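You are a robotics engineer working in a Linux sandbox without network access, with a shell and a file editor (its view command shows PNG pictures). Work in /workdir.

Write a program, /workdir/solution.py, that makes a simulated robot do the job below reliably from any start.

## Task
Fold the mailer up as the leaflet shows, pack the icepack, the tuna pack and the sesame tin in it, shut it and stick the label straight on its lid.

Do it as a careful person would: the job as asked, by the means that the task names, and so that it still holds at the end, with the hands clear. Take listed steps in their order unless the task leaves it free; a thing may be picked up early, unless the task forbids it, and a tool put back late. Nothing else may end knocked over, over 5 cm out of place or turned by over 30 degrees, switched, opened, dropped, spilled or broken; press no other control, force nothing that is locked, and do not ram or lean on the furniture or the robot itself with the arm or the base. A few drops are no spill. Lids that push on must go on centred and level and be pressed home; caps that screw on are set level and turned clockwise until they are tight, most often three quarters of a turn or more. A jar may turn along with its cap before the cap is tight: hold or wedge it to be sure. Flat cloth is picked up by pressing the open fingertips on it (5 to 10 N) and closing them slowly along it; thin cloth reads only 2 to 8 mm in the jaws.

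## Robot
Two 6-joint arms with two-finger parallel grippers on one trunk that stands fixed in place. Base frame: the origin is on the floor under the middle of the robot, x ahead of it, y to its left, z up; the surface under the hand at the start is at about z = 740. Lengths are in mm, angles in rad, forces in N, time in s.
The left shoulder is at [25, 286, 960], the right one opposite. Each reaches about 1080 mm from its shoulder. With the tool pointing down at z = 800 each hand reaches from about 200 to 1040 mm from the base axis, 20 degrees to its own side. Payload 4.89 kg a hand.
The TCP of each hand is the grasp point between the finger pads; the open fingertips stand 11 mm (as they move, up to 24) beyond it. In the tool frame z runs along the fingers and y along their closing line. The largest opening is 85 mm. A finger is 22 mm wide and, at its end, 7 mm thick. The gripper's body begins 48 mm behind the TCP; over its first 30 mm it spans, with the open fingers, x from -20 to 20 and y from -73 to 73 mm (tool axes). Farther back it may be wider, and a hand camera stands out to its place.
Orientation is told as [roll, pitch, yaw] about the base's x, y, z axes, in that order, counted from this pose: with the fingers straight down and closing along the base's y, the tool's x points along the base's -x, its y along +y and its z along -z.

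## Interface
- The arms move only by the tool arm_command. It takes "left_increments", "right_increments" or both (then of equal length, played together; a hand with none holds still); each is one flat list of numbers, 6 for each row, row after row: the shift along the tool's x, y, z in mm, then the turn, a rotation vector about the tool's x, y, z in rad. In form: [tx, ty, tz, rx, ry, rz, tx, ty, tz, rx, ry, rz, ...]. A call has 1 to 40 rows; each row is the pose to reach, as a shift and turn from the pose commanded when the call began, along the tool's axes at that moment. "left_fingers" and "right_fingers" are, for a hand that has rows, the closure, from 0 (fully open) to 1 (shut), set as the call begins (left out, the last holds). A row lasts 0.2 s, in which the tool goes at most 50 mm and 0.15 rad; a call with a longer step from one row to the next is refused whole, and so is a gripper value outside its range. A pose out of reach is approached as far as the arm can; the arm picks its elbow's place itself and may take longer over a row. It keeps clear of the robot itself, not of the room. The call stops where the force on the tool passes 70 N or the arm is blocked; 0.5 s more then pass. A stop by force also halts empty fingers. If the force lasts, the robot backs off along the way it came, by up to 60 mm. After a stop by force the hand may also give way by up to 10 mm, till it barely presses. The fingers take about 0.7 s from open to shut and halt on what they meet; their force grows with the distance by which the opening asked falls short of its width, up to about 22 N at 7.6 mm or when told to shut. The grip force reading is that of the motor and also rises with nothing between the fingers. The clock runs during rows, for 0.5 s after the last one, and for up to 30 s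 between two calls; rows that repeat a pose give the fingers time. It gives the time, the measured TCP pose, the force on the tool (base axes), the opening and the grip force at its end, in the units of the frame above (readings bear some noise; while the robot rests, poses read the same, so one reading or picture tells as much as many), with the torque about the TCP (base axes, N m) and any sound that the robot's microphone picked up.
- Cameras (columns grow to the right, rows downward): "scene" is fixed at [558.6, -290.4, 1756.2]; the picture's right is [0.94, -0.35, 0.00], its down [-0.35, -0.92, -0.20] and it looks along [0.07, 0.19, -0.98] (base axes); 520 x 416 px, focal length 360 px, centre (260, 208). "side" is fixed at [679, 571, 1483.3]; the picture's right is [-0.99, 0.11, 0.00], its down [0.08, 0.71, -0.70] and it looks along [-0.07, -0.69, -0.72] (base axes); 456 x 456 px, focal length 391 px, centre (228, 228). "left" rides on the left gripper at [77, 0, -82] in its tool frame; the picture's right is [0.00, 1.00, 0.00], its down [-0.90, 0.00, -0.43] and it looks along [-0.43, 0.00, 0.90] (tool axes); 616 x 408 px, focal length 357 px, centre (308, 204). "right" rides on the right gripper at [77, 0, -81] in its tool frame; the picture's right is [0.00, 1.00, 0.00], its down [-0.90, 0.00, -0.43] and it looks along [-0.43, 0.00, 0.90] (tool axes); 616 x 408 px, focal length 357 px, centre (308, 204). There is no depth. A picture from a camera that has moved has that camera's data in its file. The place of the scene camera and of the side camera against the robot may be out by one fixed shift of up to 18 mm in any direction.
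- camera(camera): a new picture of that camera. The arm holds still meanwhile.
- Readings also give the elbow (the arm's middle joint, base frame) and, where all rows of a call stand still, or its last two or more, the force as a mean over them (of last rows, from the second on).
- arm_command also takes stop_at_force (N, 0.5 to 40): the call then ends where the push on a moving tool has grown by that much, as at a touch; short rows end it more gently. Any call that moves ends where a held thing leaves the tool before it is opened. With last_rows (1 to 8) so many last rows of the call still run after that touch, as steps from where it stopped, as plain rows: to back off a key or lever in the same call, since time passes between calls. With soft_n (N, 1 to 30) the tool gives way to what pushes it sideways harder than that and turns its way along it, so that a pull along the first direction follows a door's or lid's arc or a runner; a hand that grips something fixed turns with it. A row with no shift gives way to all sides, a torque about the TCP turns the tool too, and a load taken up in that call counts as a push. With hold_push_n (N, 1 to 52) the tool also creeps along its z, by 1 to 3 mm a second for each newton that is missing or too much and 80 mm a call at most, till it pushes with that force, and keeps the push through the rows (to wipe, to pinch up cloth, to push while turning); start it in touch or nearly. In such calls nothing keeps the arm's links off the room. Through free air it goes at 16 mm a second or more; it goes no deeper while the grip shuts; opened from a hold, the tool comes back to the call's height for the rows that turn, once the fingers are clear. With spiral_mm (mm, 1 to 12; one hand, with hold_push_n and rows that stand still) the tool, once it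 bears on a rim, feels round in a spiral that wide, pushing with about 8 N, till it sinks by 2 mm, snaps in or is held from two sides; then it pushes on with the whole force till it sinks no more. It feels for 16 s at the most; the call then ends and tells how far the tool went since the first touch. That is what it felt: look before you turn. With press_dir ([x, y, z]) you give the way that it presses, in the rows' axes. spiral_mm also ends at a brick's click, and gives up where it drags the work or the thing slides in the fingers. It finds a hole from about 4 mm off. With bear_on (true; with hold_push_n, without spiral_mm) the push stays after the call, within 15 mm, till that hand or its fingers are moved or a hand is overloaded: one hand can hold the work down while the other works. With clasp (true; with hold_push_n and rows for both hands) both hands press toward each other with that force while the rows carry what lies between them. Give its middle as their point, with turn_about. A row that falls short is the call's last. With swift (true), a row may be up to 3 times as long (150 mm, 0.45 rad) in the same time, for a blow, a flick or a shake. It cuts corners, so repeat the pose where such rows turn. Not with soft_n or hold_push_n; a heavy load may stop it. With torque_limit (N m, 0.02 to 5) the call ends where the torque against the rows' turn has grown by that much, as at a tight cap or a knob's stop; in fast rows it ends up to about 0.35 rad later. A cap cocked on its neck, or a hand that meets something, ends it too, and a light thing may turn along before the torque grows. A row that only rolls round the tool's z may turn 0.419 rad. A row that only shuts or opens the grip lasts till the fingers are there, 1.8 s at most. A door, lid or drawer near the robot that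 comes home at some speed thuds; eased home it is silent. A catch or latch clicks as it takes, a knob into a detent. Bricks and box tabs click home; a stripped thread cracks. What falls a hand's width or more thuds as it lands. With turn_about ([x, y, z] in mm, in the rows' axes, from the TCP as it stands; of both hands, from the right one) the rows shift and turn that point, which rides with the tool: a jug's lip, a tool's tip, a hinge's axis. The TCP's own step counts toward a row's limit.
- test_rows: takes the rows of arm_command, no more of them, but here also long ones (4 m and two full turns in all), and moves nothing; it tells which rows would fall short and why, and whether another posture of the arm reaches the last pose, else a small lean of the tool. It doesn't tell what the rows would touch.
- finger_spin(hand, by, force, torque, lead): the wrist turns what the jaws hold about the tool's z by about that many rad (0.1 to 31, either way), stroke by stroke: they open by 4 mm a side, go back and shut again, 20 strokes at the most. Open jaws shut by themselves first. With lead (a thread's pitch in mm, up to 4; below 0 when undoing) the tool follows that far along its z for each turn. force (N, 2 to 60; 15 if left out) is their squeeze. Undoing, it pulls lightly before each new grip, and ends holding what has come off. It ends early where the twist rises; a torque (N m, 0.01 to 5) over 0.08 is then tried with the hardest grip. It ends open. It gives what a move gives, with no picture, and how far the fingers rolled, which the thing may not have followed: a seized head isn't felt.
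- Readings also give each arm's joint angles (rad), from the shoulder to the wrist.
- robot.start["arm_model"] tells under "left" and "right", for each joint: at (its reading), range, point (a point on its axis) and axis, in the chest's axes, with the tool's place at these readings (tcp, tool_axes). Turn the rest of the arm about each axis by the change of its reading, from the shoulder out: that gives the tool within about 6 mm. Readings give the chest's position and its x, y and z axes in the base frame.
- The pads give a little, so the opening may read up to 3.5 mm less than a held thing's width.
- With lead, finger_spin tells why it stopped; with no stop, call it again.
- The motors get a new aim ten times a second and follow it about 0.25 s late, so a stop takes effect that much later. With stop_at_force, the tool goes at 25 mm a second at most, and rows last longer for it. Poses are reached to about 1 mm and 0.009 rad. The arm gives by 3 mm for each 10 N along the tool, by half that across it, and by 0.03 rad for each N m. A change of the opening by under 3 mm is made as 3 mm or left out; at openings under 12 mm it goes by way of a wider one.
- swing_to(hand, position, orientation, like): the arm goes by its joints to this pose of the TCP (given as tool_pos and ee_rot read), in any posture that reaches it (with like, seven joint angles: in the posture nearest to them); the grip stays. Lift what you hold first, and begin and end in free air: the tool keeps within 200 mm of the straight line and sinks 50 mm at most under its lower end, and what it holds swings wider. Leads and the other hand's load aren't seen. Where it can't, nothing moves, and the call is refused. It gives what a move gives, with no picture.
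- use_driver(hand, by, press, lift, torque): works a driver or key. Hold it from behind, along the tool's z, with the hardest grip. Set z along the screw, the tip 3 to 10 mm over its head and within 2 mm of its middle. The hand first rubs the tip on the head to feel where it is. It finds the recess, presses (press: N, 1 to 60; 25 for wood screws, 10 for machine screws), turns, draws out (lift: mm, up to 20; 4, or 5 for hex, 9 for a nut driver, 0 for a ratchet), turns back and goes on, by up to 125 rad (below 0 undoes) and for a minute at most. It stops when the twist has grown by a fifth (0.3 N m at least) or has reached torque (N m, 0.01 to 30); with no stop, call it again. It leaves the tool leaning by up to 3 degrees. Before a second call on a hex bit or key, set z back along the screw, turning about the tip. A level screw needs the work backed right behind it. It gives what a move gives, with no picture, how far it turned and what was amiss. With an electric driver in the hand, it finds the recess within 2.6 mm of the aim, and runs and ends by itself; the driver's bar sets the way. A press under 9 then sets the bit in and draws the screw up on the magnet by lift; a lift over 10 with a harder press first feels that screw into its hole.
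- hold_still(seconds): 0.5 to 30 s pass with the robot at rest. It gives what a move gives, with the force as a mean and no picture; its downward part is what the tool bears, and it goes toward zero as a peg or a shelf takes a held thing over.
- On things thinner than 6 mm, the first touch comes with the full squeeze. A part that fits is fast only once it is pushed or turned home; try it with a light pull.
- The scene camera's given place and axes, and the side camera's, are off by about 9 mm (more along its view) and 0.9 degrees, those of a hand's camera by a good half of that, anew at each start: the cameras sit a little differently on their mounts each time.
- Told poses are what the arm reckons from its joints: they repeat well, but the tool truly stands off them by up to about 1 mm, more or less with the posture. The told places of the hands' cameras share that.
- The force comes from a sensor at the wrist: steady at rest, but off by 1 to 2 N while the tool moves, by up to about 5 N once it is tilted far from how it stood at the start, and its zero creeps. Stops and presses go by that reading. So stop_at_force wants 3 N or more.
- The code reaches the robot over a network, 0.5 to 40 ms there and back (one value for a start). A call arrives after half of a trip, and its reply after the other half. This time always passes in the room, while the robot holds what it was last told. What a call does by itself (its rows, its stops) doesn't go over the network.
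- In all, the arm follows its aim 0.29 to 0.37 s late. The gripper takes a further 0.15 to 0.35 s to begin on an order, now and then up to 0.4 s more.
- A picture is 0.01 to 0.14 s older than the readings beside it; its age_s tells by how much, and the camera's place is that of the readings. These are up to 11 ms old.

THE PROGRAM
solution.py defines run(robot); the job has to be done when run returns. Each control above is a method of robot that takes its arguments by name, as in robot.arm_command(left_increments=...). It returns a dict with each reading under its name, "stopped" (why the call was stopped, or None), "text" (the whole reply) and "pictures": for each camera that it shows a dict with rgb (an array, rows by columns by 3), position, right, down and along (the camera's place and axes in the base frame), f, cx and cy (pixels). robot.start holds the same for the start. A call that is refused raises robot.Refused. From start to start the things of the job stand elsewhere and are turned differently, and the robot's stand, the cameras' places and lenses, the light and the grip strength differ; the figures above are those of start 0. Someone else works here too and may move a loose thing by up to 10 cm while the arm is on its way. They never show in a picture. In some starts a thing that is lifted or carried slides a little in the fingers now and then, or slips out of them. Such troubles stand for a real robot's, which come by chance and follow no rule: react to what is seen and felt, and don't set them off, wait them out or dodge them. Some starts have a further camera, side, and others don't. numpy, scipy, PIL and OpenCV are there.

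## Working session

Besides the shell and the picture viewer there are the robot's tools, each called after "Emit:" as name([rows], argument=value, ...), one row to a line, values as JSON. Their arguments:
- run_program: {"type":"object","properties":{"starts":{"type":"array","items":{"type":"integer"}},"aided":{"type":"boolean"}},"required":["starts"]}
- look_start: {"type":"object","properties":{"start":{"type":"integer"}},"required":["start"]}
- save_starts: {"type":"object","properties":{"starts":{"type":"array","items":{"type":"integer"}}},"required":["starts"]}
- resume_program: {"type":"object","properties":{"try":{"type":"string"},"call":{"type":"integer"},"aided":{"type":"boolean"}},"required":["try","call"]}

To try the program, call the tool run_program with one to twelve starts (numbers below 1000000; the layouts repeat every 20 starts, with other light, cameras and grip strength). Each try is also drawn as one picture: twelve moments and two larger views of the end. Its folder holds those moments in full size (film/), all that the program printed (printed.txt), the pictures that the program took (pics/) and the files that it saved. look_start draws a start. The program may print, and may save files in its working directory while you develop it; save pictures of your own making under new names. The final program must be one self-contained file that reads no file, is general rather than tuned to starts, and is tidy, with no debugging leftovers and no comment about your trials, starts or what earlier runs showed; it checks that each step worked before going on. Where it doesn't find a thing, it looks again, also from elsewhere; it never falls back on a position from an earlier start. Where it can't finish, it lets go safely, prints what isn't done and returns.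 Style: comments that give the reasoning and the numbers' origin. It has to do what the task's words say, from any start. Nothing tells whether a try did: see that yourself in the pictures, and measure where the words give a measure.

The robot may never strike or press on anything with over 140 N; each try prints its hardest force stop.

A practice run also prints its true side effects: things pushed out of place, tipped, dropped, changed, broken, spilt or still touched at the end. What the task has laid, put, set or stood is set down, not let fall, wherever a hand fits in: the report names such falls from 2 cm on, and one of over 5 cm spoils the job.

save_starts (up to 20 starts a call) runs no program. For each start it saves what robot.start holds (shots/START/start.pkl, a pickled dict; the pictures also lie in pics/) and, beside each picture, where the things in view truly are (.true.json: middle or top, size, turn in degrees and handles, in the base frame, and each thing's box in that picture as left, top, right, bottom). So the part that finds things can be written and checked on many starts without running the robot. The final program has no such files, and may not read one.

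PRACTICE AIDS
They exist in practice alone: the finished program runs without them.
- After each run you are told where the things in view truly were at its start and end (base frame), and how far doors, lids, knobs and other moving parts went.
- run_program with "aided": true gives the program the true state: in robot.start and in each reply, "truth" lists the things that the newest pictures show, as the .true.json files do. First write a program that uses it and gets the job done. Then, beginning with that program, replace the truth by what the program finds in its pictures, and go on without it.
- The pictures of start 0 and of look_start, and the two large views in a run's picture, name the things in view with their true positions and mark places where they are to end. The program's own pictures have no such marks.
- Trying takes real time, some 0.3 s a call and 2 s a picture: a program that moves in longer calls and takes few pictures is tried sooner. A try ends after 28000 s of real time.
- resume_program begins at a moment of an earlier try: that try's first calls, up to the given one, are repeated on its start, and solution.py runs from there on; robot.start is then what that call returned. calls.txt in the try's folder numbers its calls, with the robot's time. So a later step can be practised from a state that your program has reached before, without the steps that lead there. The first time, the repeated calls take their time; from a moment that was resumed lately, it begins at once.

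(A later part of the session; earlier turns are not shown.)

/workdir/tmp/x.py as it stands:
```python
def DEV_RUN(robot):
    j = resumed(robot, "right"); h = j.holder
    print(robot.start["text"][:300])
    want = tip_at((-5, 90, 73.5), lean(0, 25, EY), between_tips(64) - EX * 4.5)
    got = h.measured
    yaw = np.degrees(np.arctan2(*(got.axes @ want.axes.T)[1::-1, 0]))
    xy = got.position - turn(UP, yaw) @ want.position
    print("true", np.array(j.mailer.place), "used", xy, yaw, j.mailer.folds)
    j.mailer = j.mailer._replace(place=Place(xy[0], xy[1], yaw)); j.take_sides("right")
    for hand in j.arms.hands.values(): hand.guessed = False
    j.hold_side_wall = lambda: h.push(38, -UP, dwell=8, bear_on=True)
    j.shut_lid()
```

```bash
cd /workdir; for d in runs/05[5789]* runs/060*; do [ -f $d/log.txt ] || continue; a=$(grep -A6 "== shut_lid" $d/log.txt | grep hold_side_wall | tail -1 | cut -d'|' -f2 | cut -c1-60); [ -z "$a" ] && continue; b=$(grep -B60 "== shut_lid" $d/log.txt | grep look@ | tail -1 | grep -o "\[[^]]*\]" | head -1); c=$(grep -A40 "== shut_lid" $d/log.txt | grep look@ | head -1 | grep -o "\[[^]]*\]" | head -1); e=$(grep -A40 "== shut_lid" $d/log.txt | grep lift_holder | head -1 | cut -d'|' -f2| cut -c1-40); echo "${d#runs/} $a | $b -> $c | $e"; done; cat tmp/x.py | head -0; grep -n "def hold_side_wall" -A10 src/70_job2.py
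```

```text
055_start20 l [-4 90 60] F[-4 -1 29] g71.0 | [568.9 -83.   -3.5] -> [569.  -82.9  -3.4] | l [-5 91 74] F[0 -1 0] g64.0 heldleft
055_start21 l [-3 90 63] F[-4 1 30] g67.7 | [503.6 -41.5  -0.2] -> [503.7 -41.7  -0.5] | l [-5 90 77] F[-1 1 -2] g74.5 heldleft
055_start24 l [-4 91 60] F[-4 0 30] g69.8 | [515.8   1.9  -1. ] -> [516.1   0.   -1.1] | l [-5 91 74] F[-1 0 -1] g64.4 heldleft
057_start26 l [-4 91 62] F[-6 2 28] g66.7 | [615.  -30.5  -1.5] -> [615.8 -30.8  -1.5] | l [-5 91 74] F[-2 1 -2] g72.7 heldleft
057_start28 l [-3 91 60] F[-3 0 30] g72.0 | [504.8 -22.6  -4.6] -> [504.9 -22.6  -4.6] | l [-5 91 75] F[0 1 2] g74.0 heldleft
057_start30 l [-4 91 63] F[-2 -1 30] g66.7 | [503.5  70.3   0.5] -> [503.9  70.5   0.2] | l [-6 91 77] F[1 0 0] g64.4 heldleft
057_start31 l [-3 91 62] F[-5 0 29] g67.6 | [576.9 -42.8  -2.7] -> [577.2 -42.7  -2.8] | l [-5 90 75] F[-1 0 1] g64.1 heldleft
057_start40 l [-4 90 62] F[-3 0 30] g67.6 | [564.4 -80.1  -1.9] -> [564.4 -80.3  -2. ] | l [-5 91 75] F[0 -1 1] g63.8 heldleft
058_start27 l [-4 90 63] F[-3 -1 29] g67.1 | [504.8   1.6  -1.6] -> [505.1   1.5  -1.7] | l [-5 91 77] F[0 0 0] g64.0 heldleft
058_start34 l [-3 90 63] F[-3 -1 30] g67.7 | [496.  -88.1  -2.6] -> [495.9 -88.4  -2.9] | l [-5 90 76] F[1 0 0] g64.1 heldleft
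058_start36 l [-4 91 61] F[-1 -4 29] g71.0 | [569.4  -0.5  -1.5] -> [569.5  -0.4  -1.8] | l [-5 91 75] F[1 -1 0] g63.4 heldleft
058_start39 l [-4 91 63] F[-5 1 31] g65.5 | [ 572.2 -129.6    1.1] -> [ 570.8 -131.     1.7] | l [-5 91 74] F[-1 0 -2] g74.1 heldleft
058_start58 l [-4 91 63] F[-4 0 31] g66.0 | [507.7  -1.3  -2.4] -> [507.8  -1.2  -2.8] | l [-5 91 77] F[-1 0 -1] g64.0 heldleft
059_start200 l [-4 90 63] F[-3 0 29] g67.5 | [572.3 -83.9  -4.1] -> [572.5 -83.5  -4.2] | l [-5 90 75] F[0 1 -1] g73.7 heldleft
059_start209 l [-4 91 63] F[-1 -2 30] g67.3 | [573.4   4.6  -4.6] -> [574.1   4.4  -4.6] | l [-5 91 76] F[1 -1 0] g64.0 heldleft
059_start213 l [-4 90 63] F[-3 0 30] g68.0 | [618.1   2.5   2.6] -> [618.4   2.3   2.4] | l [-4 91 77] F[1 0 2] g70.4 heldleft
059_start215 l [-4 91 63] F[-4 -2 30] g67.6 | [616.1  48.7  -7.9] -> [616.6  48.9  -8.1] | l [-5 91 76] F[-1 0 0] g64.0 heldleft
060_start202 l [-4 92 62] F[-4 -2 30] g70.4 | [504.5 169.5  -5.1] -> [505.4 170.2  -5.6] | l [-5 91 78] F[-2 -1 0] g63.9 heldleft
060_start204 l [-4 91 62] F[-3 -1 30] g68.8 | [518.6   1.5   0.8] -> [518.8   1.6   0.8] | l [-5 91 77] F[0 -1 2] g63.5 heldleft
060_start208 l [-4 91 63] F[-3 -1 29] g67.2 | [502.8 -19.8  -0. ] -> [503.2 -19.6  -0.1] | l [-5 91 77] F[0 -1 0] g68.0 heldleft
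060_start212 l [-4 91 62] F[-7 -1 31] g69.6 | [620.5   0.3  -5.3] -> [620.5  -0.   -5.4] | l [-6 91 75] F[-3 -1 1] g61.6 heldleft
060_start217 l [-4 90 62] F[-4 -2 29] g69.5 | [505.1  59.8  -5. ] -> [505.3  59.9  -5.2] | l [-5 91 77] F[-1 0 0] g64.5 heldleft
060_start219 l [-4 90 62] F[-2 1 29] g67.9 | [ 561.8 -128.3    1.1] -> [ 562.1 -128.2    1. ] | l [-6 90 74] F[1 2 0] g64.4 heldleft
172:    def hold_side_wall(self):
173-        """The holder presses on the outer half of its side wall's top, which the lid leaves free."""
174-        axes, tips = lean(0, 25, EY), between_tips(64) - EX * 4.5
175-        poses = [tip_at((-5, y, z), axes, tips) for y, z in ((110, 124), (90, 82), (90, 73.5))]
176-        self.holder.move(poses[0], gap=64)
177-        self.check_unmoved()
178-        self.holder.move(poses[1], dwell=1)
179-        self.holder.move(poses[2], step=4)
180-        self.holder.push(38, -UP, dwell=8, bear_on=True)
181-
182-    def shut_lid(self):
```

```bash
cd /workdir && ls && wc -l src/* && cat src/70_job2.py
```

```text
MUJOCO_LOG.TXT
__pycache__
dev
pics
runs
shots
solution.py
src
start0
tmp
   79 src/10_base.py
   95 src/20_model.py
  311 src/30_vision.py
  247 src/40_arms.py
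  104 src/50_room.py
  519 src/60_job.py
  416 src/70_job2.py
 1771 total

    # ------------------------------------------------------------ packing

    def hover_over(self, good):
        """Aim the frame at the good, and stop with the open fingers just over it."""
        worker, top = self.worker, TRAY_FLOOR + GOOD_HEIGHT
        for _ in range(3):
            self.arms.frame = Frame(self.goods[good]._replace(yaw=0), -1)
            worker.move(worker.within_reach(camera_at((0, -10, 270), (0, 0, top), EY)), gap=good.width + 16, dwell=1)
            place = find_good([worker.view()], good, top)
            require(place, f"the {good.name} isn't where it was")
            # Of the two ways round, the one that keeps the wrist's last joint well within its range.
            yaw = 0 if good.round else wrap(place.yaw + 45, 180) + 45
            self.arms.frame = Frame(place._replace(yaw=yaw), -1)
            above, close = (worker.within_reach(tip_at((0, 0, z), lean(0, 0, -EY))) for z in (120, 32))
            worker.move(above, close, dwell=1)
            # It may have been moved meanwhile. From here, its side and its image in the tray can add 10 mm.
            self.goods[good] = find_good([worker.view()], good, top) or place
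            if self.goods[good].distance(place, 0) < 15:
                return
            worker.move(above)
        raise Setback(f"the {good.name} doesn't stay where it is seen")

    def pick_up(self, good, off_centre, slant):
        """Take the good across its width, so deep that it can slide by some mm and still be held."""
        worker, axes = self.worker, lean(0, -slant, -EY)

        def grasp(z):
            return worker.within_reach(tip_at((0, -off_centre, z), axes, between_tips(good.width)))

        self.hover_over(good)
        worker.move(grasp(32), dwell=1)
        # The fingertips feel for what the good lies on: the tray, or the table.
        worker.move(grasp(-3), step=3, stop_at_force=3)
        ground = worker.point(foremost(axes, -UP, worker.gap, EX))[2]
        require(ground < 9, f"a finger landed on top of the {good.name}")
        worker.move(grasp(max(ground, 1) + 3 + slant / 4), step=4, dwell=1)
        worker.grip(good.width - 8)
        width = worker.gap
        require(abs(width - good.width) < 2.5, f"the fingers missed the {good.name}")
        self.carrying = True
        worker.move(grasp(30), grasp(CARRYING_HEIGHT), step=15, dwell=3)
        self.check_grip(good)
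        require(abs(worker.gap - width) < 0.8, f"the {good.name} has slid in the fingers")

    def check_grip(self, good):
        self.carrying = self.worker.gap > good.width - 6
        require(self.carrying, f"the {good.name} slipped out of the fingers")

    def pack(self, good):
        """Stack the good in the middle of the mailer; side by side the three leave no room for fingers."""
        worker = self.worker
        require(self.goods[good], f"the {good.name} was not found")
        # The knuckles meet the walls with the fingertips still about 30 mm up. So the lowest good is
        # held near one end, with the other end hanging down to the floor.
        off_centre, slant = (38, 17) if good is GOODS[0] else (0, 0)
        self.pinch_front_wall()
        self.pick_up(good, off_centre, slant)
        self.take_sides(worker.side)

        def over(y, z, level=False):
            return tip_at((0, y, z), lean(0, -slant * level, -EY), between_tips(good.width))

        # Low over the table, so that a good that slips stays where it falls; round the lid's wing,
        # which juts out to 139 mm; and up only at the side wall.
        x, y, _ = worker.aim.position
        round_wing = [shifted(worker.aim, EY * min(-250 - y, 0))] * bool(x > 0)
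        beside, high = -170 - off_centre, 100 + 1.5 * slant
        for path in (round_wing + [over(-250, CARRYING_HEIGHT, True), over(beside, CARRYING_HEIGHT, True)],
                     [over(beside, high), over(-off_centre, high)], [over(-off_centre, 58)]):
            worker.move(*path, step=25, dwell=1)
            self.check_grip(good)
        worker.move(over(-off_centre, 28), step=2, stop_at_force=3)
        if slant:
            # The hanging end is down; the held one follows until the knuckles meet the walls.
            low_end = vec(0, good.length / 2, CARD)
            worker.move(*(swung(worker.aim, low_end, EX, a) for a in range(1, 9)), stop_at_force=3)
        worker.shift(UP, dwell=1)
        worker.grip(good.width + 4, dwell=3)
        self.carrying = False
        worker.move(over(-off_centre, 90), shifted(over(-off_centre, 170), -EX * 10), step=20)
        self.release_front_wall()

    def is_packed(self, good):
        """Look into the mailer, and if the good isn't there, find out where it is."""
        def inside(place):
            return bool(place) and all(abs(self.mailer.place.from_base(place.origin)[:2]) < (45, 75))

        self.worker.move(camera_at((-20, -50, 300), (0, -15, 20), EY), gap=FULL_GAP, dwell=1)
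        place = find_good([self.worker.view()], good, CARD + GOOD_HEIGHT * (GOODS.index(good) + 1))
        self.stand_by()
        if not inside(place):
            self.goods[good] = place = self.search_good(good)
            self.look()
        return inside(place)

    def search_good(self, good):
        """Look the table over, from up to three distances, since the fingers hide part of each picture."""
        for x in (520, 440, 600):
            place = find_good(self.look_over_table(x), good, TRAY_FLOOR + GOOD_HEIGHT)
            if place:
                return place
        return None

    # ------------------------------------------------------------ shutting

    @property
    def lid_angle(self):
        """Counted from upright, toward shut."""
        return self.mailer.folds["back"] + self.mailer.folds["lid"] - 90

    def fold_tuck_flap(self):
        """Pinch the flap from its side and turn it to 122 degrees; it then stays at about 60."""
        worker, lid, start = self.worker, self.lid_angle, self.mailer.folds.get("tuck", 0)

        def pinch(a, back=0):
            axes = lean(0, -45, -EY)
            pose = tip_at(vec(0, -42, 135) - axes[:, 2] * back, axes, between_tips(3))
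            # Taking the lid back with the last of the turn leaves the gripper room over the walls.
            return with_lid(lid - np.interp(a, (66, 122), (0, 22)), swung(pose, UP * 100, -EY, a))

        self.pinch_front_wall()
        worker.move(shifted(pinch(start, 70), vec(-25, -30, 0)), pinch(start, 70), gap=45)
        worker.move(pinch(start), step=20, dwell=1)
        worker.grip(0)
        require(1.5 < worker.gap < 5, "the tuck flap isn't in the fingers")
        worker.move(*map(pinch, steps(start, 122, 7)), dwell=2)
        worker.move(*map(pinch, steps(115, 66, 7)), dwell=1)
        worker.grip(30, dwell=2)
        worker.move(pinch(66, 70))
        self.release_front_wall()

    def fold_wing(self):
        """Turn the wing as far as a pinch can, then squeeze it against the lid; it then stays square."""
        worker, lid, hinge = self.worker, self.lid_angle, vec(0, -79, 0)
        start, axes = self.mailer.folds.get(f"{worker.side} wing", 0), lean(0, -70, -UP)

        def pinch(a, back=0):
            steep = lean(0, -62, -UP)
            pose = tip_at(hinge + (0, -32, 52) - steep[:, 2] * back, steep, between_tips(3))
            return with_lid(lid, swung(pose, hinge, -UP, a))

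        def push(a, gap=55, away=0):
            # The front finger pushes, and the other one comes to lie behind the lid.
            along, inward = vec(-sin(a), -cos(a), 0), vec(-cos(a), sin(a), 0)
            contact = foremost(axes, inward, gap, -EX)
            point = hinge + along * 47 - inward * CARD / 2 - EY * away + UP * (58 + contact[0] * axes[2, 0])
            return with_lid(lid, tip_at(point, axes, contact))

        self.pinch_front_wall(WING_SWEEP)
        worker.move(tip_at((40, -215, 210), lean(15, -42, vec(-1, -0.7, 0))), gap=45)
        if start < 45:
            worker.move(pinch(start, 60))
            worker.move(pinch(start), step=20, dwell=1)
            worker.grip(0)
            require(1.5 < worker.gap < 5, "the wing isn't in the fingers")
            worker.move(*map(pinch, steps(start, 120, 7.5)), dwell=2)
            worker.move(*map(pinch, steps(113, 64, 7)), dwell=1)
            worker.grip(30, dwell=2)
            worker.move(pinch(64, 65))
        worker.move(pinch(30, 75), push(50, away=50), gap=55)
        worker.move(*map(push, range(50, 131, 10)), step=12)
        for a, gap in ((145, 43), (157, 31), (164, 20)):
            worker.move(push(a, gap), gap=gap, step=5, dwell=1)
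        squeeze = tip_at(hinge + (-4.5, 48, 62), axes, between_tips(12) - EX * 9)
        worker.move(with_lid(lid, squeeze), gap=12, step=3, dwell=3)
        worker.move(push(150, 35), gap=35, step=5, dwell=1)
        worker.move(*map(push, (130, 115, 100, 85)), push(85, away=70), gap=55, step=15)
        worker.move(tip_at((20, -230, 170), lean(0, -45)))
        self.release_front_wall()

    def hold_side_wall(self):
        """The holder presses on the outer half of its side wall's top, which the lid leaves free."""
        axes, tips = lean(0, 25, EY), between_tips(64) - EX * 4.5
        poses = [tip_at((-5, y, z), axes, tips) for y, z in ((110, 124), (90, 82), (90, 73.5))]
        self.holder.move(poses[0], gap=64)
        self.check_unmoved()
        self.holder.move(poses[1], dwell=1)
        self.holder.move(poses[2], step=4)
        self.holder.push(38, -UP, dwell=8, bear_on=True)

    def shut_lid(self):
        """Bring the lid down, with its flap bent in far enough to pass behind the front wall."""
        worker, start = self.worker, min(self.lid_angle, 60)

        def on_lid(a, radius):
            return LID_HINGE + turn(-EY, a) @ (CARD / 2, 0, radius)

        def from_behind(a, away=CARD / 2):
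            axes, face = turn(EY, max(14 - a, 0)) @ lean(0, np.interp(a, (-35, 60), (-58, -30))), turn(-EY, a)
            return touching(LID_HINGE + face @ (away, -35, 76), axes, -face[:, 0])

        def rear_finger(a, slant, gap=FULL_GAP, radius=82):
            axes, point = lean(slant, 0, -EY), on_lid(a, radius)
            rearward = axes[:, 1] * np.sign(axes[0, 1])
            # While the lid is steeper than the finger, it is the lid's end that touches the pad.
            point += rearward * max((on_lid(a, 101.5) - point) @ rearward, 0)
            return tip_at(point, axes, pad_end(axes, gap, EX))

        def astride(a, tuck, down_lid, down_flap):
            # One fingertip on the lid and one on the flap, that far from the crease between them.
            rear = on_lid(a, 100 - down_lid)
            front = LID_HINGE + turn(-EY, a) @ (UP * 100 + turn(-EY, tuck) @ (CARD / 2, 0, down_flap))
            gap, slope = np.linalg.norm(rear - front), np.degrees(np.arctan2(*(rear - front)[::-2]))
            return tip_at((rear + front) / 2, lean(-slope, 0, -EY), between_tips(gap)), gap

        self.hold_side_wall()
        behind = from_behind(start, 14)
        worker.move(tip_at((60, -220, 190), lean(25, -60)), shifted(behind, vec(15, -80, 40)), behind, gap=0)
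        # Pushed to 70 degrees the lid stays at about 35, where the fingers can come down astride it.
        worker.move(*map(from_behind, steps(start, 70, 7)), step=15, dwell=1)
        worker.move(*map(from_behind, steps(63, 25, 8)), from_behind(25, 30), step=15, dwell=1)
        worker.move(shifted(rear_finger(30, 10), UP * 45), gap=FULL_GAP)
        worker.move(*(rear_finger(a, 12) for a in (30, 37, 43)), step=15, dwell=1)
        for slant, gap, radius in ((12, 72, 78), (10, 62, 74)):
            worker.move(rear_finger(43, slant, gap, radius), gap=gap, step=4, dwell=1)
        for bend in ((85, 28, 44), (103, 32, 42), (118, 35, 40)):
            pose, gap = astride(43, *bend)
            worker.move(pose, gap=gap, step=5, dwell=1)
        worker.move(*(astride(a, 118, 35, 40)[0] for a in (47, 51, 55)), astride(61, 112, 35, 38)[0], step=5, dwell=1)
        # The flap's end is now behind the front wall, and the front finger lets it go.
        for a, slant, gap, radius in ((62, -5, 60, 66), (63, 3, FULL_GAP, 68)):
            worker.move(rear_finger(a, slant, gap, radius), gap=gap, step=5, dwell=1)
        worker.move(*(rear_finger(a, 3, radius=70) for a in range(66, 91, 4)), step=6, dwell=1)
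        for _ in range(3):
            if worker.force[2] < 12:
                worker.shift(-UP * 2, dwell=2)
        worker.shift(UP * 60, step=8)
        self.lift_holder()

    def is_shut(self):
        """A flap that has missed the opening would slant out in front of the wall."""
        return self.lid_angle > 84 and self.lid_angle + self.mailer.folds["tuck"] > 173

    # ------------------------------------------------------------ labelling

    def look_at_label(self):
        """Aim the frame at the label on its feeder, as seen from right above it."""
        worker = self.worker
        for attempt in range(5):
            known = self.label
            self.arms.frame = Frame(known._replace(yaw=0), 1)
            worker.move(worker.within_reach(camera_at((0, -5, 310), (0, -35, FEEDER_HEIGHT), -EY)), gap=0, dwell=1)
            views = [worker.view()]
            rough = search_label(views, known._replace(yaw=0), 130)
            middle, axes, support = fit_label(views, rough.to_base(UP * (FEEDER_HEIGHT + 2)), rough.axes,
                                              (10, 10, 1, 1, 3, 8))
            self.label = Place(*middle[:2], np.degrees(np.arctan2(-axes[0, 1], axes[1, 1])))
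            centred = self.label.distance(known, 0) < 30
            if centred and support > 0.5:
                self.arms.frame = Frame(self.label, 1)
                return
            # Off centre, the fingers may hide most of it; then a look from above its new place will do.
            if centred or support < 0.15:
                self.label = search_label(self.look_over_table(480 + 30 * attempt), *WHOLE_TABLE)
        raise Setback("the label was not found")

    def peel_label(self):
        """Pinch the edge that juts out of the feeder, and lift the label off."""
        worker, gap = self.worker, 16
        edge = vec(LABEL_BITE - 23, 0, FEEDER_HEIGHT)

        def lower_finger(x, z, opening=gap):
            return tip_at(edge + (x, 0, z), LABEL_GRIP, pad_end(LABEL_GRIP, opening, -UP))

        self.look_at_label()
        worker.move(shifted(lower_finger(-25, -6), vec(-20, 0, 70)), lower_finger(-25, -6), gap=gap, dwell=2)
        worker.move(lower_finger(0, -6), lower_finger(-1, 2), step=5, dwell=1)
        worker.move(lower_finger(1, 7, 0), gap=0, step=3, dwell=4)
        worker.move(lower_finger(0, 18, 0), lower_finger(-15, 45, 0), lower_finger(-15, 90, 0), step=8)

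    def stick_label(self):
        """Lay the label down from its far edge on, and hold it there while the fingers draw out."""
        worker, holder, free = self.worker, self.holder, 46 - LABEL_BITE
        self.peel_label()
        self.take_sides(worker.side)
        # The label droops 2 degrees more than the fingers dip.
        touch = vec(23 - free * cos(LABEL_DIP + 2), LABEL_Y, LID_TOP - 1 + free * sin(LABEL_DIP + 2))
        laid = vec(LABEL_BITE - 21.5, LABEL_Y, LID_TOP + 6)
        worker.move(tip_at(touch + (0, -150, 70), LABEL_GRIP), dwell=1)
        self.look(hands=[holder])
        self.arms.move({worker: [tip_at(touch + UP * 40, LABEL_GRIP)],
                        holder: [camera_at((25, 80, 310), (5, LABEL_Y - 20, 125), -EY)]}, dwell=2)
        view = holder.view()
        self.mailer, _ = fit_mailer([view], self.mailer)
        self.take_sides(worker.side)
        slip = self.label_slip(view)

        def held(point, on_tool=SHUT_TIP):
            position, axes = tip_at(point, LABEL_GRIP, on_tool)
            return Pose(position - axes @ slip.axes.T @ slip.position, axes @ slip.axes.T)

        worker.move(held(touch + UP * 40), held(touch + UP * 6), dwell=2)
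        worker.move(held(touch), held((touch + laid) / 2 - EX * 2), held(laid), step=3, dwell=2)
        holder.move(*(touching((x, LABEL_Y, LID_TOP + z), lean(25, 10, EY)) for x, z in ((30, 68), (13, 11), (13, 1))),
                    step=20)
        holder.push(7, -UP, dwell=8, bear_on=True)
        worker.move(held(laid + UP * 2, pad_end(LABEL_GRIP, 12, -UP)), gap=12, step=3, dwell=3)
        worker.shift((-20, 0, 4), step=2, dwell=1)
        worker.move(shifted(worker.aim, vec(-15, -50, 70)), self.lookout(worker))
        self.lift_holder()
        self.press_label()

    def label_slip(self, view):
        """How the label is shifted and turned from its planned place in the fingers, in tool axes."""
        position, tool = self.worker.measured
        middle, axes = SHUT_TIP + UP * (23 - LABEL_BITE), np.column_stack([UP, EX, EY])
        seen, seen_axes, support = fit_label([view], position + tool @ middle, tool @ axes, (4, 4, 1, 1, 3, 5))
        require(support > 0.4, "the label isn't in the fingers")
        long_side = seen_axes[:, 1] @ tool
        spin = turn(EY, np.degrees(np.arctan2(-long_side[2], long_side[0])))
        return Pose((seen - position) @ tool * (1, 0, 1) - spin @ middle, spin)

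    def press_label(self):
        """Dab the label down all over; wiping would drag the mailer along. 4 mm of give make about 6 N."""
        spots = [(x, LABEL_Y + y * (-1) ** i) for i, x in enumerate((17, 6, -6, -17)) for y in (-34, -11, 11, 34)]
        dab = (7, -4, -4, -4, 7, 7)
        self.holder.move(*(touching((x, y, LID_TOP + z), lean(0, 0, EY)) for x, y in spots for z in dab))
        self.holder.shift(UP * 60)

    def is_labelled(self):
        """Seen from above: on the lid within 12 mm of its place, and straight within 5 degrees."""
        self.worker.move(camera_at((-30, LABEL_Y, 300), (0, LABEL_Y, LID_TOP)), dwell=1)
        place = self.mailer.place
        goal = place.to_base((0, LABEL_Y, LID_TOP))
        middle, axes, support = fit_label([self.worker.view()], goal, place.axes, (10, 10, 1, 1, 1, 8))
        self.stand_by()
        return support > 0.5 and np.linalg.norm(middle - goal) < 12 and abs(axes[:, 1] @ place.axes[:, 0]) < sin(5)

    # ------------------------------------------------------------ the order of work

    def back_off(self):
        """Set down what is carried, let go, and draw both hands up and away."""
        for hand in (self.worker, self.holder):
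            with suppress(Setback):
                hand.relax()
                if self.carrying and hand is self.worker:
                    hand.shift(-UP * hand.point()[2], step=3, stop_at_force=3)
                if hand.point()[2] < 250:
                    hand.grip(hand.gap + 12, dwell=3)
                    hand.move(hand.within_reach(shifted(hand.aim, UP * 25 - hand.aim.axes[:, 2] * 50)), step=15)
                    hand.move(hand.within_reach(shifted(hand.aim, UP * max(250 - hand.point()[2], 0))))
        self.carrying = False

    def achieve(self, side, action, folds, slack=0, also=None, check=None, attempts=3):
        """Do a step, with that side's hand as the worker, until the cameras show its effect.

        folds are the crease angles to reach, within slack; also are those that change by the way.
        """
        trouble = "it didn't stay"
        for _ in range(attempts):
            self.take_sides(side)
            try:
                action()
            except Setback as setback:
                trouble = setback
                self.back_off()
            self.take_sides(side)
            self.look({**folds, **(also or {})})
            bent = all(abs(self.mailer.folds[name] - angle) < slack for name, angle in folds.items())
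            if bent and (not check or check()):
                return
        raise Setback(trouble)

    def latch(self, creases):
        self.mailer = self.mailer.folded(dict.fromkeys(creases, 90))
        self.latched.update(creases)

    def fold_up(self):
        """In the leaflet's order: both long walls, the four ears, the right side wall, the left one."""
        first, _ = self.first_place()
        self.take_sides(first)
        self.look()
        # Overbending a wall splays its ears, which meet the flat side panels.
        self.achieve(first, self.fold_back_wall, {"back": 93}, 9, also={"left back ear": -28, "right back ear": -28})
        self.achieve(first, self.fold_front_wall, {"front": 85}, 12,
                     also={"left front ear": -11, "right front ear": -11})
        for side in (first, OTHER[first]):
            self.achieve(side, self.fold_ears, {f"{side} front ear": 85, f"{side} back ear": 85}, 18)
        for side in ("right", "left"):
            self.achieve(side, self.fold_side_wall, {f"{side} {part}": 90 for part in ("outer", "top", "inner")}, 15)
            # A latched side holds itself and both long walls square, more surely than a camera can tell.
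            parts = ("front ear", "back ear", "outer", "top", "inner")
            self.latch(["front", "back"] + [f"{side} {part}" for part in parts])

    def pack_all(self):
        """A good may slip or be moved more than once, so each gets many attempts."""
        self.achieve("left", self.bend_lid_back, {"lid": -34}, 12)
        for good in GOODS:
            self.achieve("left", partial(self.pack, good), {}, check=partial(self.is_packed, good), attempts=10)

    def shut(self):
        """In the leaflet's order: flap and wings, then the lid."""
        self.achieve("left", self.fold_tuck_flap, {"tuck": 62}, 15)
        for side in ("left", "right"):
            self.achieve(side, self.fold_wing, {f"{side} wing": 92}, 12)
        self.achieve("right", self.shut_lid, {"lid": 91, "tuck": 88}, 16, check=self.is_shut)
        self.latch(["lid", "tuck", "left wing", "right wing"])

    def label_lid(self):
        self.achieve("right", self.stick_label, {}, check=self.is_labelled)


def run(robot):
    """Do the stages in turn; if one can't be finished, let go and say what is left."""
    job = Job(robot)
    stages = {"finding the things": job.prepare, "folding": job.fold_up, "packing": job.pack_all,
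              "shutting": job.shut, "labelling": job.label_lid}
    for index, stage in enumerate(stages.values()):
        try:
            stage()
        except (Setback, robot.Refused) as trouble:
            job.back_off()
            print(f"Stopped: {trouble}. Not done: {', '.join(list(stages)[index:])}.")
            return
    print("The mailer is folded, packed, shut and labelled.")
```

```bash
cd /workdir && cat src/40_arms.py && cat tmp/x.py
```

```text
# ---------------------------------------------------------------- tool poses

Pose = namedtuple("Pose", "position axes")
# From the gripper's data: its widest opening, the end of its shut fingers, and its camera's place and tilt.
FULL_GAP = 85.0
SHUT_TIP = vec(0, 0, 24)
CAMERA_ON_TOOL, CAMERA_TILT = vec(77, 0, -82), 25.5
# From the arm model: the stretched arm takes the wrist 915 mm from the shoulder, of which 10 are kept in hand.
SHOULDERS = {"left": vec(60, 420, 960), "right": vec(60, -420, 960)}
WRIST_ON_TOOL, ARM_LENGTH = vec(0, 0, -242), 905


def pointing(along, camera):
    """Tool axes with the fingers along that direction and the camera's side toward the other."""
    z = unit(along)
    x = unit(camera - z * (z @ camera))
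    return np.column_stack([x, np.cross(z, x), z])


def lean(x, y, camera=-EX):
    """Tool axes with the fingers down and the wrist leaning by these angles toward +x and +y."""
    return pointing(-vec(sin(x) / cos(x), sin(y) / cos(y), 1), camera)


def between_tips(gap):
    """The tool's point midway between the fingertips, which swing back on 57 mm links as they open."""
    return vec(0, 0, 24.2 - 0.93 * (57.1 - np.sqrt(57.1 ** 2 - (gap / 2 - 5) ** 2)))


def pad_end(axes, gap, side):
    """The tool's point at the end of the pad of the finger on that side."""
    return between_tips(gap) + EY * np.sign(axes[:, 1] @ side) * gap / 2


def foremost(axes, direction, gap=0, side=None):
    """The tool's point that meets a plane first: on the shut tips, or on the finger on that side."""
    # A fingertip's corners: across its width, out from the pad's face and back from its end.
    corners = np.array([(sign * x, y, -z) for sign in (1, -1) for x, y, z in (
        (9, 0, 0), (11, 0, 2), (9, 6.5, 0), (11, 6.5, 2), (7.5, 13, 6.5))])
    if side is None:
        corners = corners[corners[:, 1] > 0]
        corners = np.vstack([corners, corners * (1, -1, 1)]) + SHUT_TIP
    else:
        corners = corners * (1, np.sign(axes[:, 1] @ side), 1) + pad_end(axes, gap, side)
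    ahead = axes.T @ direction
    depths = corners @ ahead
    # Corners within a millimetre or so of each other share the contact.
    middle = np.average(corners, axis=0, weights=np.exp((depths - depths.max()) / 0.7))
    return middle + ahead * (depths.max() - middle @ ahead)


def tip_at(point, axes, on_tool=SHUT_TIP):
    """The pose with these axes that brings that point of the tool to the point."""
    return Pose(np.asarray(point, float) - axes @ on_tool, axes)


def touching(point, axes, direction=-UP):
    """The pose in which the shut fingertips, going in that direction, just touch at the point."""
    return tip_at(point, axes, foremost(axes, direction))


def camera_at(position, target, fingers=EX):
    """The pose in which the camera looks from there at the target, the fingers to that side of it."""
    axes = pointing(np.subtract(target, position), -fingers) @ turn(EY, CAMERA_TILT)
    return tip_at(position, axes, CAMERA_ON_TOOL)


def shifted(pose, by):
    return Pose(pose.position + by, pose.axes)


def swung(pose, centre, axis, angle):
    swing = turn(axis, angle)
    return Pose(centre + swing @ (pose.position - centre), swing @ pose.axes)


class Frame(namedtuple("Frame", "place mirror")):
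    """A thing's frame, with y reversed if mirror is -1. The gripper is its own mirror image."""

    @property
    def axes(self):
        return self.place.axes * (1, self.mirror, 1)

    def to_base(self, pose):
        return Pose(self.place.origin + self.axes @ pose.position, self.axes @ pose.axes * (1, self.mirror, 1))

    def from_base(self, pose):
        return Pose((pose.position - self.place.origin) @ self.axes, self.axes.T @ pose.axes * (1, self.mirror, 1))


# ---------------------------------------------------------------- moving the arms

class Arms:
    """Both hands, moved through poses given in the frame that the work is done in."""

    def __init__(self, robot):
        self.robot, self.readings = robot, robot.start
        self.frame = Frame(Place(0, 0, 0), 1)
        self.hands = {side: Hand(self, side) for side in ("left", "right")}
        self.clicked = False

    def move(self, paths, gaps=None, step=40, dwell=0, **options):
        """Take hands through their poses together, step mm a row; True if a touch ended it."""
        hands, count = list(paths), max(map(len, paths.values()))
        stations = [[self.frame.to_base(path[min(i, len(path) - 1)]) for path in paths.values()] for i in range(count)]
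        for hand, end in zip(hands, stations[-1]):
            # A guessed command may be askew by 0.009 rad, which adds up to several mm on a long way.
            if hand.guessed and not hand.loaded and np.linalg.norm(end.position - hand.commanded.position) > 120:
                hand.relax()
        rows = self.fill_in(hands, stations + stations[-1:] * dwell, step)
        for hand, gap in (gaps or {}).items():
            if gap is not None:
                options[f"{hand.side}_fingers"] = float(np.clip(1 - gap / FULL_GAP, 0, 1))
        while rows:
            stopped = self.send(hands, rows[:40], options)
            if stopped and "held thing left" in stopped:
                # Said also when a pinched flap springs out of opening fingers. Steps that carry
                # something check their grip themselves.
                rows = self.fill_in(hands, rows[int(re.search(r"row (\d+)", stopped).group(1)) - 1:], step)
            elif stopped and "stop_at_force" not in options:
                raise Setback(stopped)
            elif stopped:
                return True
            else:
                rows = rows[40:]
        for hand in hands:
            hand.settle("hold_push_n" in options)
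        return False

    @staticmethod
    def fill_in(hands, stations, step):
        """Rows through the stations, at most step mm and 0.13 rad apart (the robot allows 0.15)."""
        rows = []
        for starts, ends in zip([[hand.commanded for hand in hands]] + stations, stations):
            legs = [(a, b.position - a.position, Rotation.from_matrix(a.axes.T @ b.axes).as_rotvec())
                    for a, b in zip(starts, ends)]
            size = max(max(np.linalg.norm(shift) / step, np.linalg.norm(spin) / 0.13, 1) for _, shift, spin in legs)
            rows += [[Pose(a.position + shift * part, a.axes @ Rotation.from_rotvec(spin * part).as_matrix())
                      for a, shift, spin in legs] for part in steps(0, size, 1)[1:] / size]
        return rows

    def send(self, hands, rows, options):
        increments = {}
        for hand, poses in zip(hands, zip(*rows)):
            origin, axes = hand.commanded
            increments[f"{hand.side}_increments"] = [float(value) for pose in poses for value in (
                *(pose.position - origin) @ axes, *Rotation.from_matrix(axes.T @ pose.axes).as_rotvec())]
        self.readings = self.robot.arm_command(**increments, **options)
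        self.clicked |= "click" in str(self.readings.get("heard"))
        for hand, pose in zip(hands, rows[-1]):
            hand.commanded = pose
        if self.readings["stopped"]:
            for hand in self.hands.values():
                hand.guess_command()
        return self.readings["stopped"]


class Hand:
    """One hand. Rows count from the commanded pose, which the robot doesn't tell; it is tracked here."""

    def __init__(self, arms, side):
        self.arms, self.side = arms, side
        self.commanded, self.guessed, self.loaded = self.measured, True, False
        self.mount, self.gains = np.zeros(6), None

    def reading(self, name):
        return self.arms.readings[f"{self.side}_{name}"]

    @property
    def measured(self):
        axes = Rotation.from_euler("xyz", self.reading("ee_rot")).as_matrix() * (-1, 1, -1)
        return Pose(np.array(self.reading("tool_pos"), float), axes)

    @property
    def pose(self):
        return self.arms.frame.from_base(self.measured)

    @property
    def aim(self):
        return self.arms.frame.from_base(self.commanded)

    @property
    def gap(self):
        return self.reading("finger_gap")

    @property
    def force(self):
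        force = self.arms.readings.get(f"{self.side}_mean force", self.reading("contact_force"))
        return np.array(force, float) @ self.arms.frame.axes

    def point(self, on_tool=SHUT_TIP):
        return self.pose.position + self.pose.axes @ on_tool

    def settle(self, pushing):
        """Bring the tracked command up to date, and make sure that the pose was reached."""
        load = np.linalg.norm(self.force)
        if pushing or self.loaded:
            # A held push moves the command unseen. It equals the reading again once the hand is free.
            self.guess_command()
            self.loaded = pushing or load > 6
        elif np.linalg.norm(self.measured.position - self.commanded.position) > 8 + 0.45 * load:
            self.guess_command()
            raise Setback(f"the {self.side} hand fell short of its pose")

    def guess_command(self):
        self.commanded, self.guessed = self.measured, True

    def relax(self):
        """Make the measured pose the commanded one, whatever that had become; this ends any push."""
        self.guess_command()
        with suppress(self.arms.robot.Refused):
            self.arms.readings = self.arms.robot.swing_to(
                hand=self.side, position=self.reading("tool_pos"), orientation=self.reading("ee_rot"),
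                like=self.reading("joint angles"))
            self.guessed = self.loaded = False

    def within_reach(self, pose):
        """The pose, with the wrist leaning toward the shoulder as far as it takes to get there."""
        frame, tips = self.arms.frame, pose.position + pose.axes @ SHUT_TIP
        shoulder = (SHOULDERS[self.side] - frame.place.origin) @ frame.axes
        for _ in range(15):
            arm = pose.position + pose.axes @ WRIST_ON_TOOL - shoulder
            if np.linalg.norm(arm) > ARM_LENGTH:
                pose = swung(pose, tips, unit(np.cross(arm, UP)), 2)
        return pose

    def move(self, *path, gap=None, **options):
        return self.arms.move({self: list(path)}, {self: gap}, **options)

    def shift(self, by, **options):
        return self.move(shifted(self.aim, np.asarray(by, float)), **options)

    def grip(self, gap, dwell=4):
        self.move(self.aim, gap=gap, dwell=dwell)

    def push(self, force, direction, *path, **options):
        """Push that way with that force, along the path or on the spot."""
        press = self.commanded.axes.T @ self.arms.frame.axes @ unit(direction)
        self.move(*(path or [self.aim]), hold_push_n=force, press_dir=press.tolist(), **options)

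    def view(self):
        picture = self.arms.robot.camera(camera=self.side)["pictures"][self.side]
        if self.gains is None:
            self.gains = View(self.side, picture, self.mount).white_balance()
        return View(self.side, picture, self.mount, self.gains)


def DEV_RUN(robot):
    j = resumed(robot, "right"); h = j.holder
    print(robot.start["text"][:300])
    want = tip_at((-5, 90, 73.5), lean(0, 25, EY), between_tips(64) - EX * 4.5)
    got = h.measured
    yaw = np.degrees(np.arctan2(*(got.axes @ want.axes.T)[1::-1, 0]))
    xy = got.position - turn(UP, yaw) @ want.position
    print("true", np.array(j.mailer.place), "used", xy, yaw, j.mailer.folds)
    j.mailer = j.mailer._replace(place=Place(xy[0], xy[1], yaw)); j.take_sides("right")
    for hand in j.arms.hands.values(): hand.guessed = False
    j.hold_side_wall = lambda: h.push(38, -UP, dwell=8, bear_on=True)
    j.shut_lid()
```

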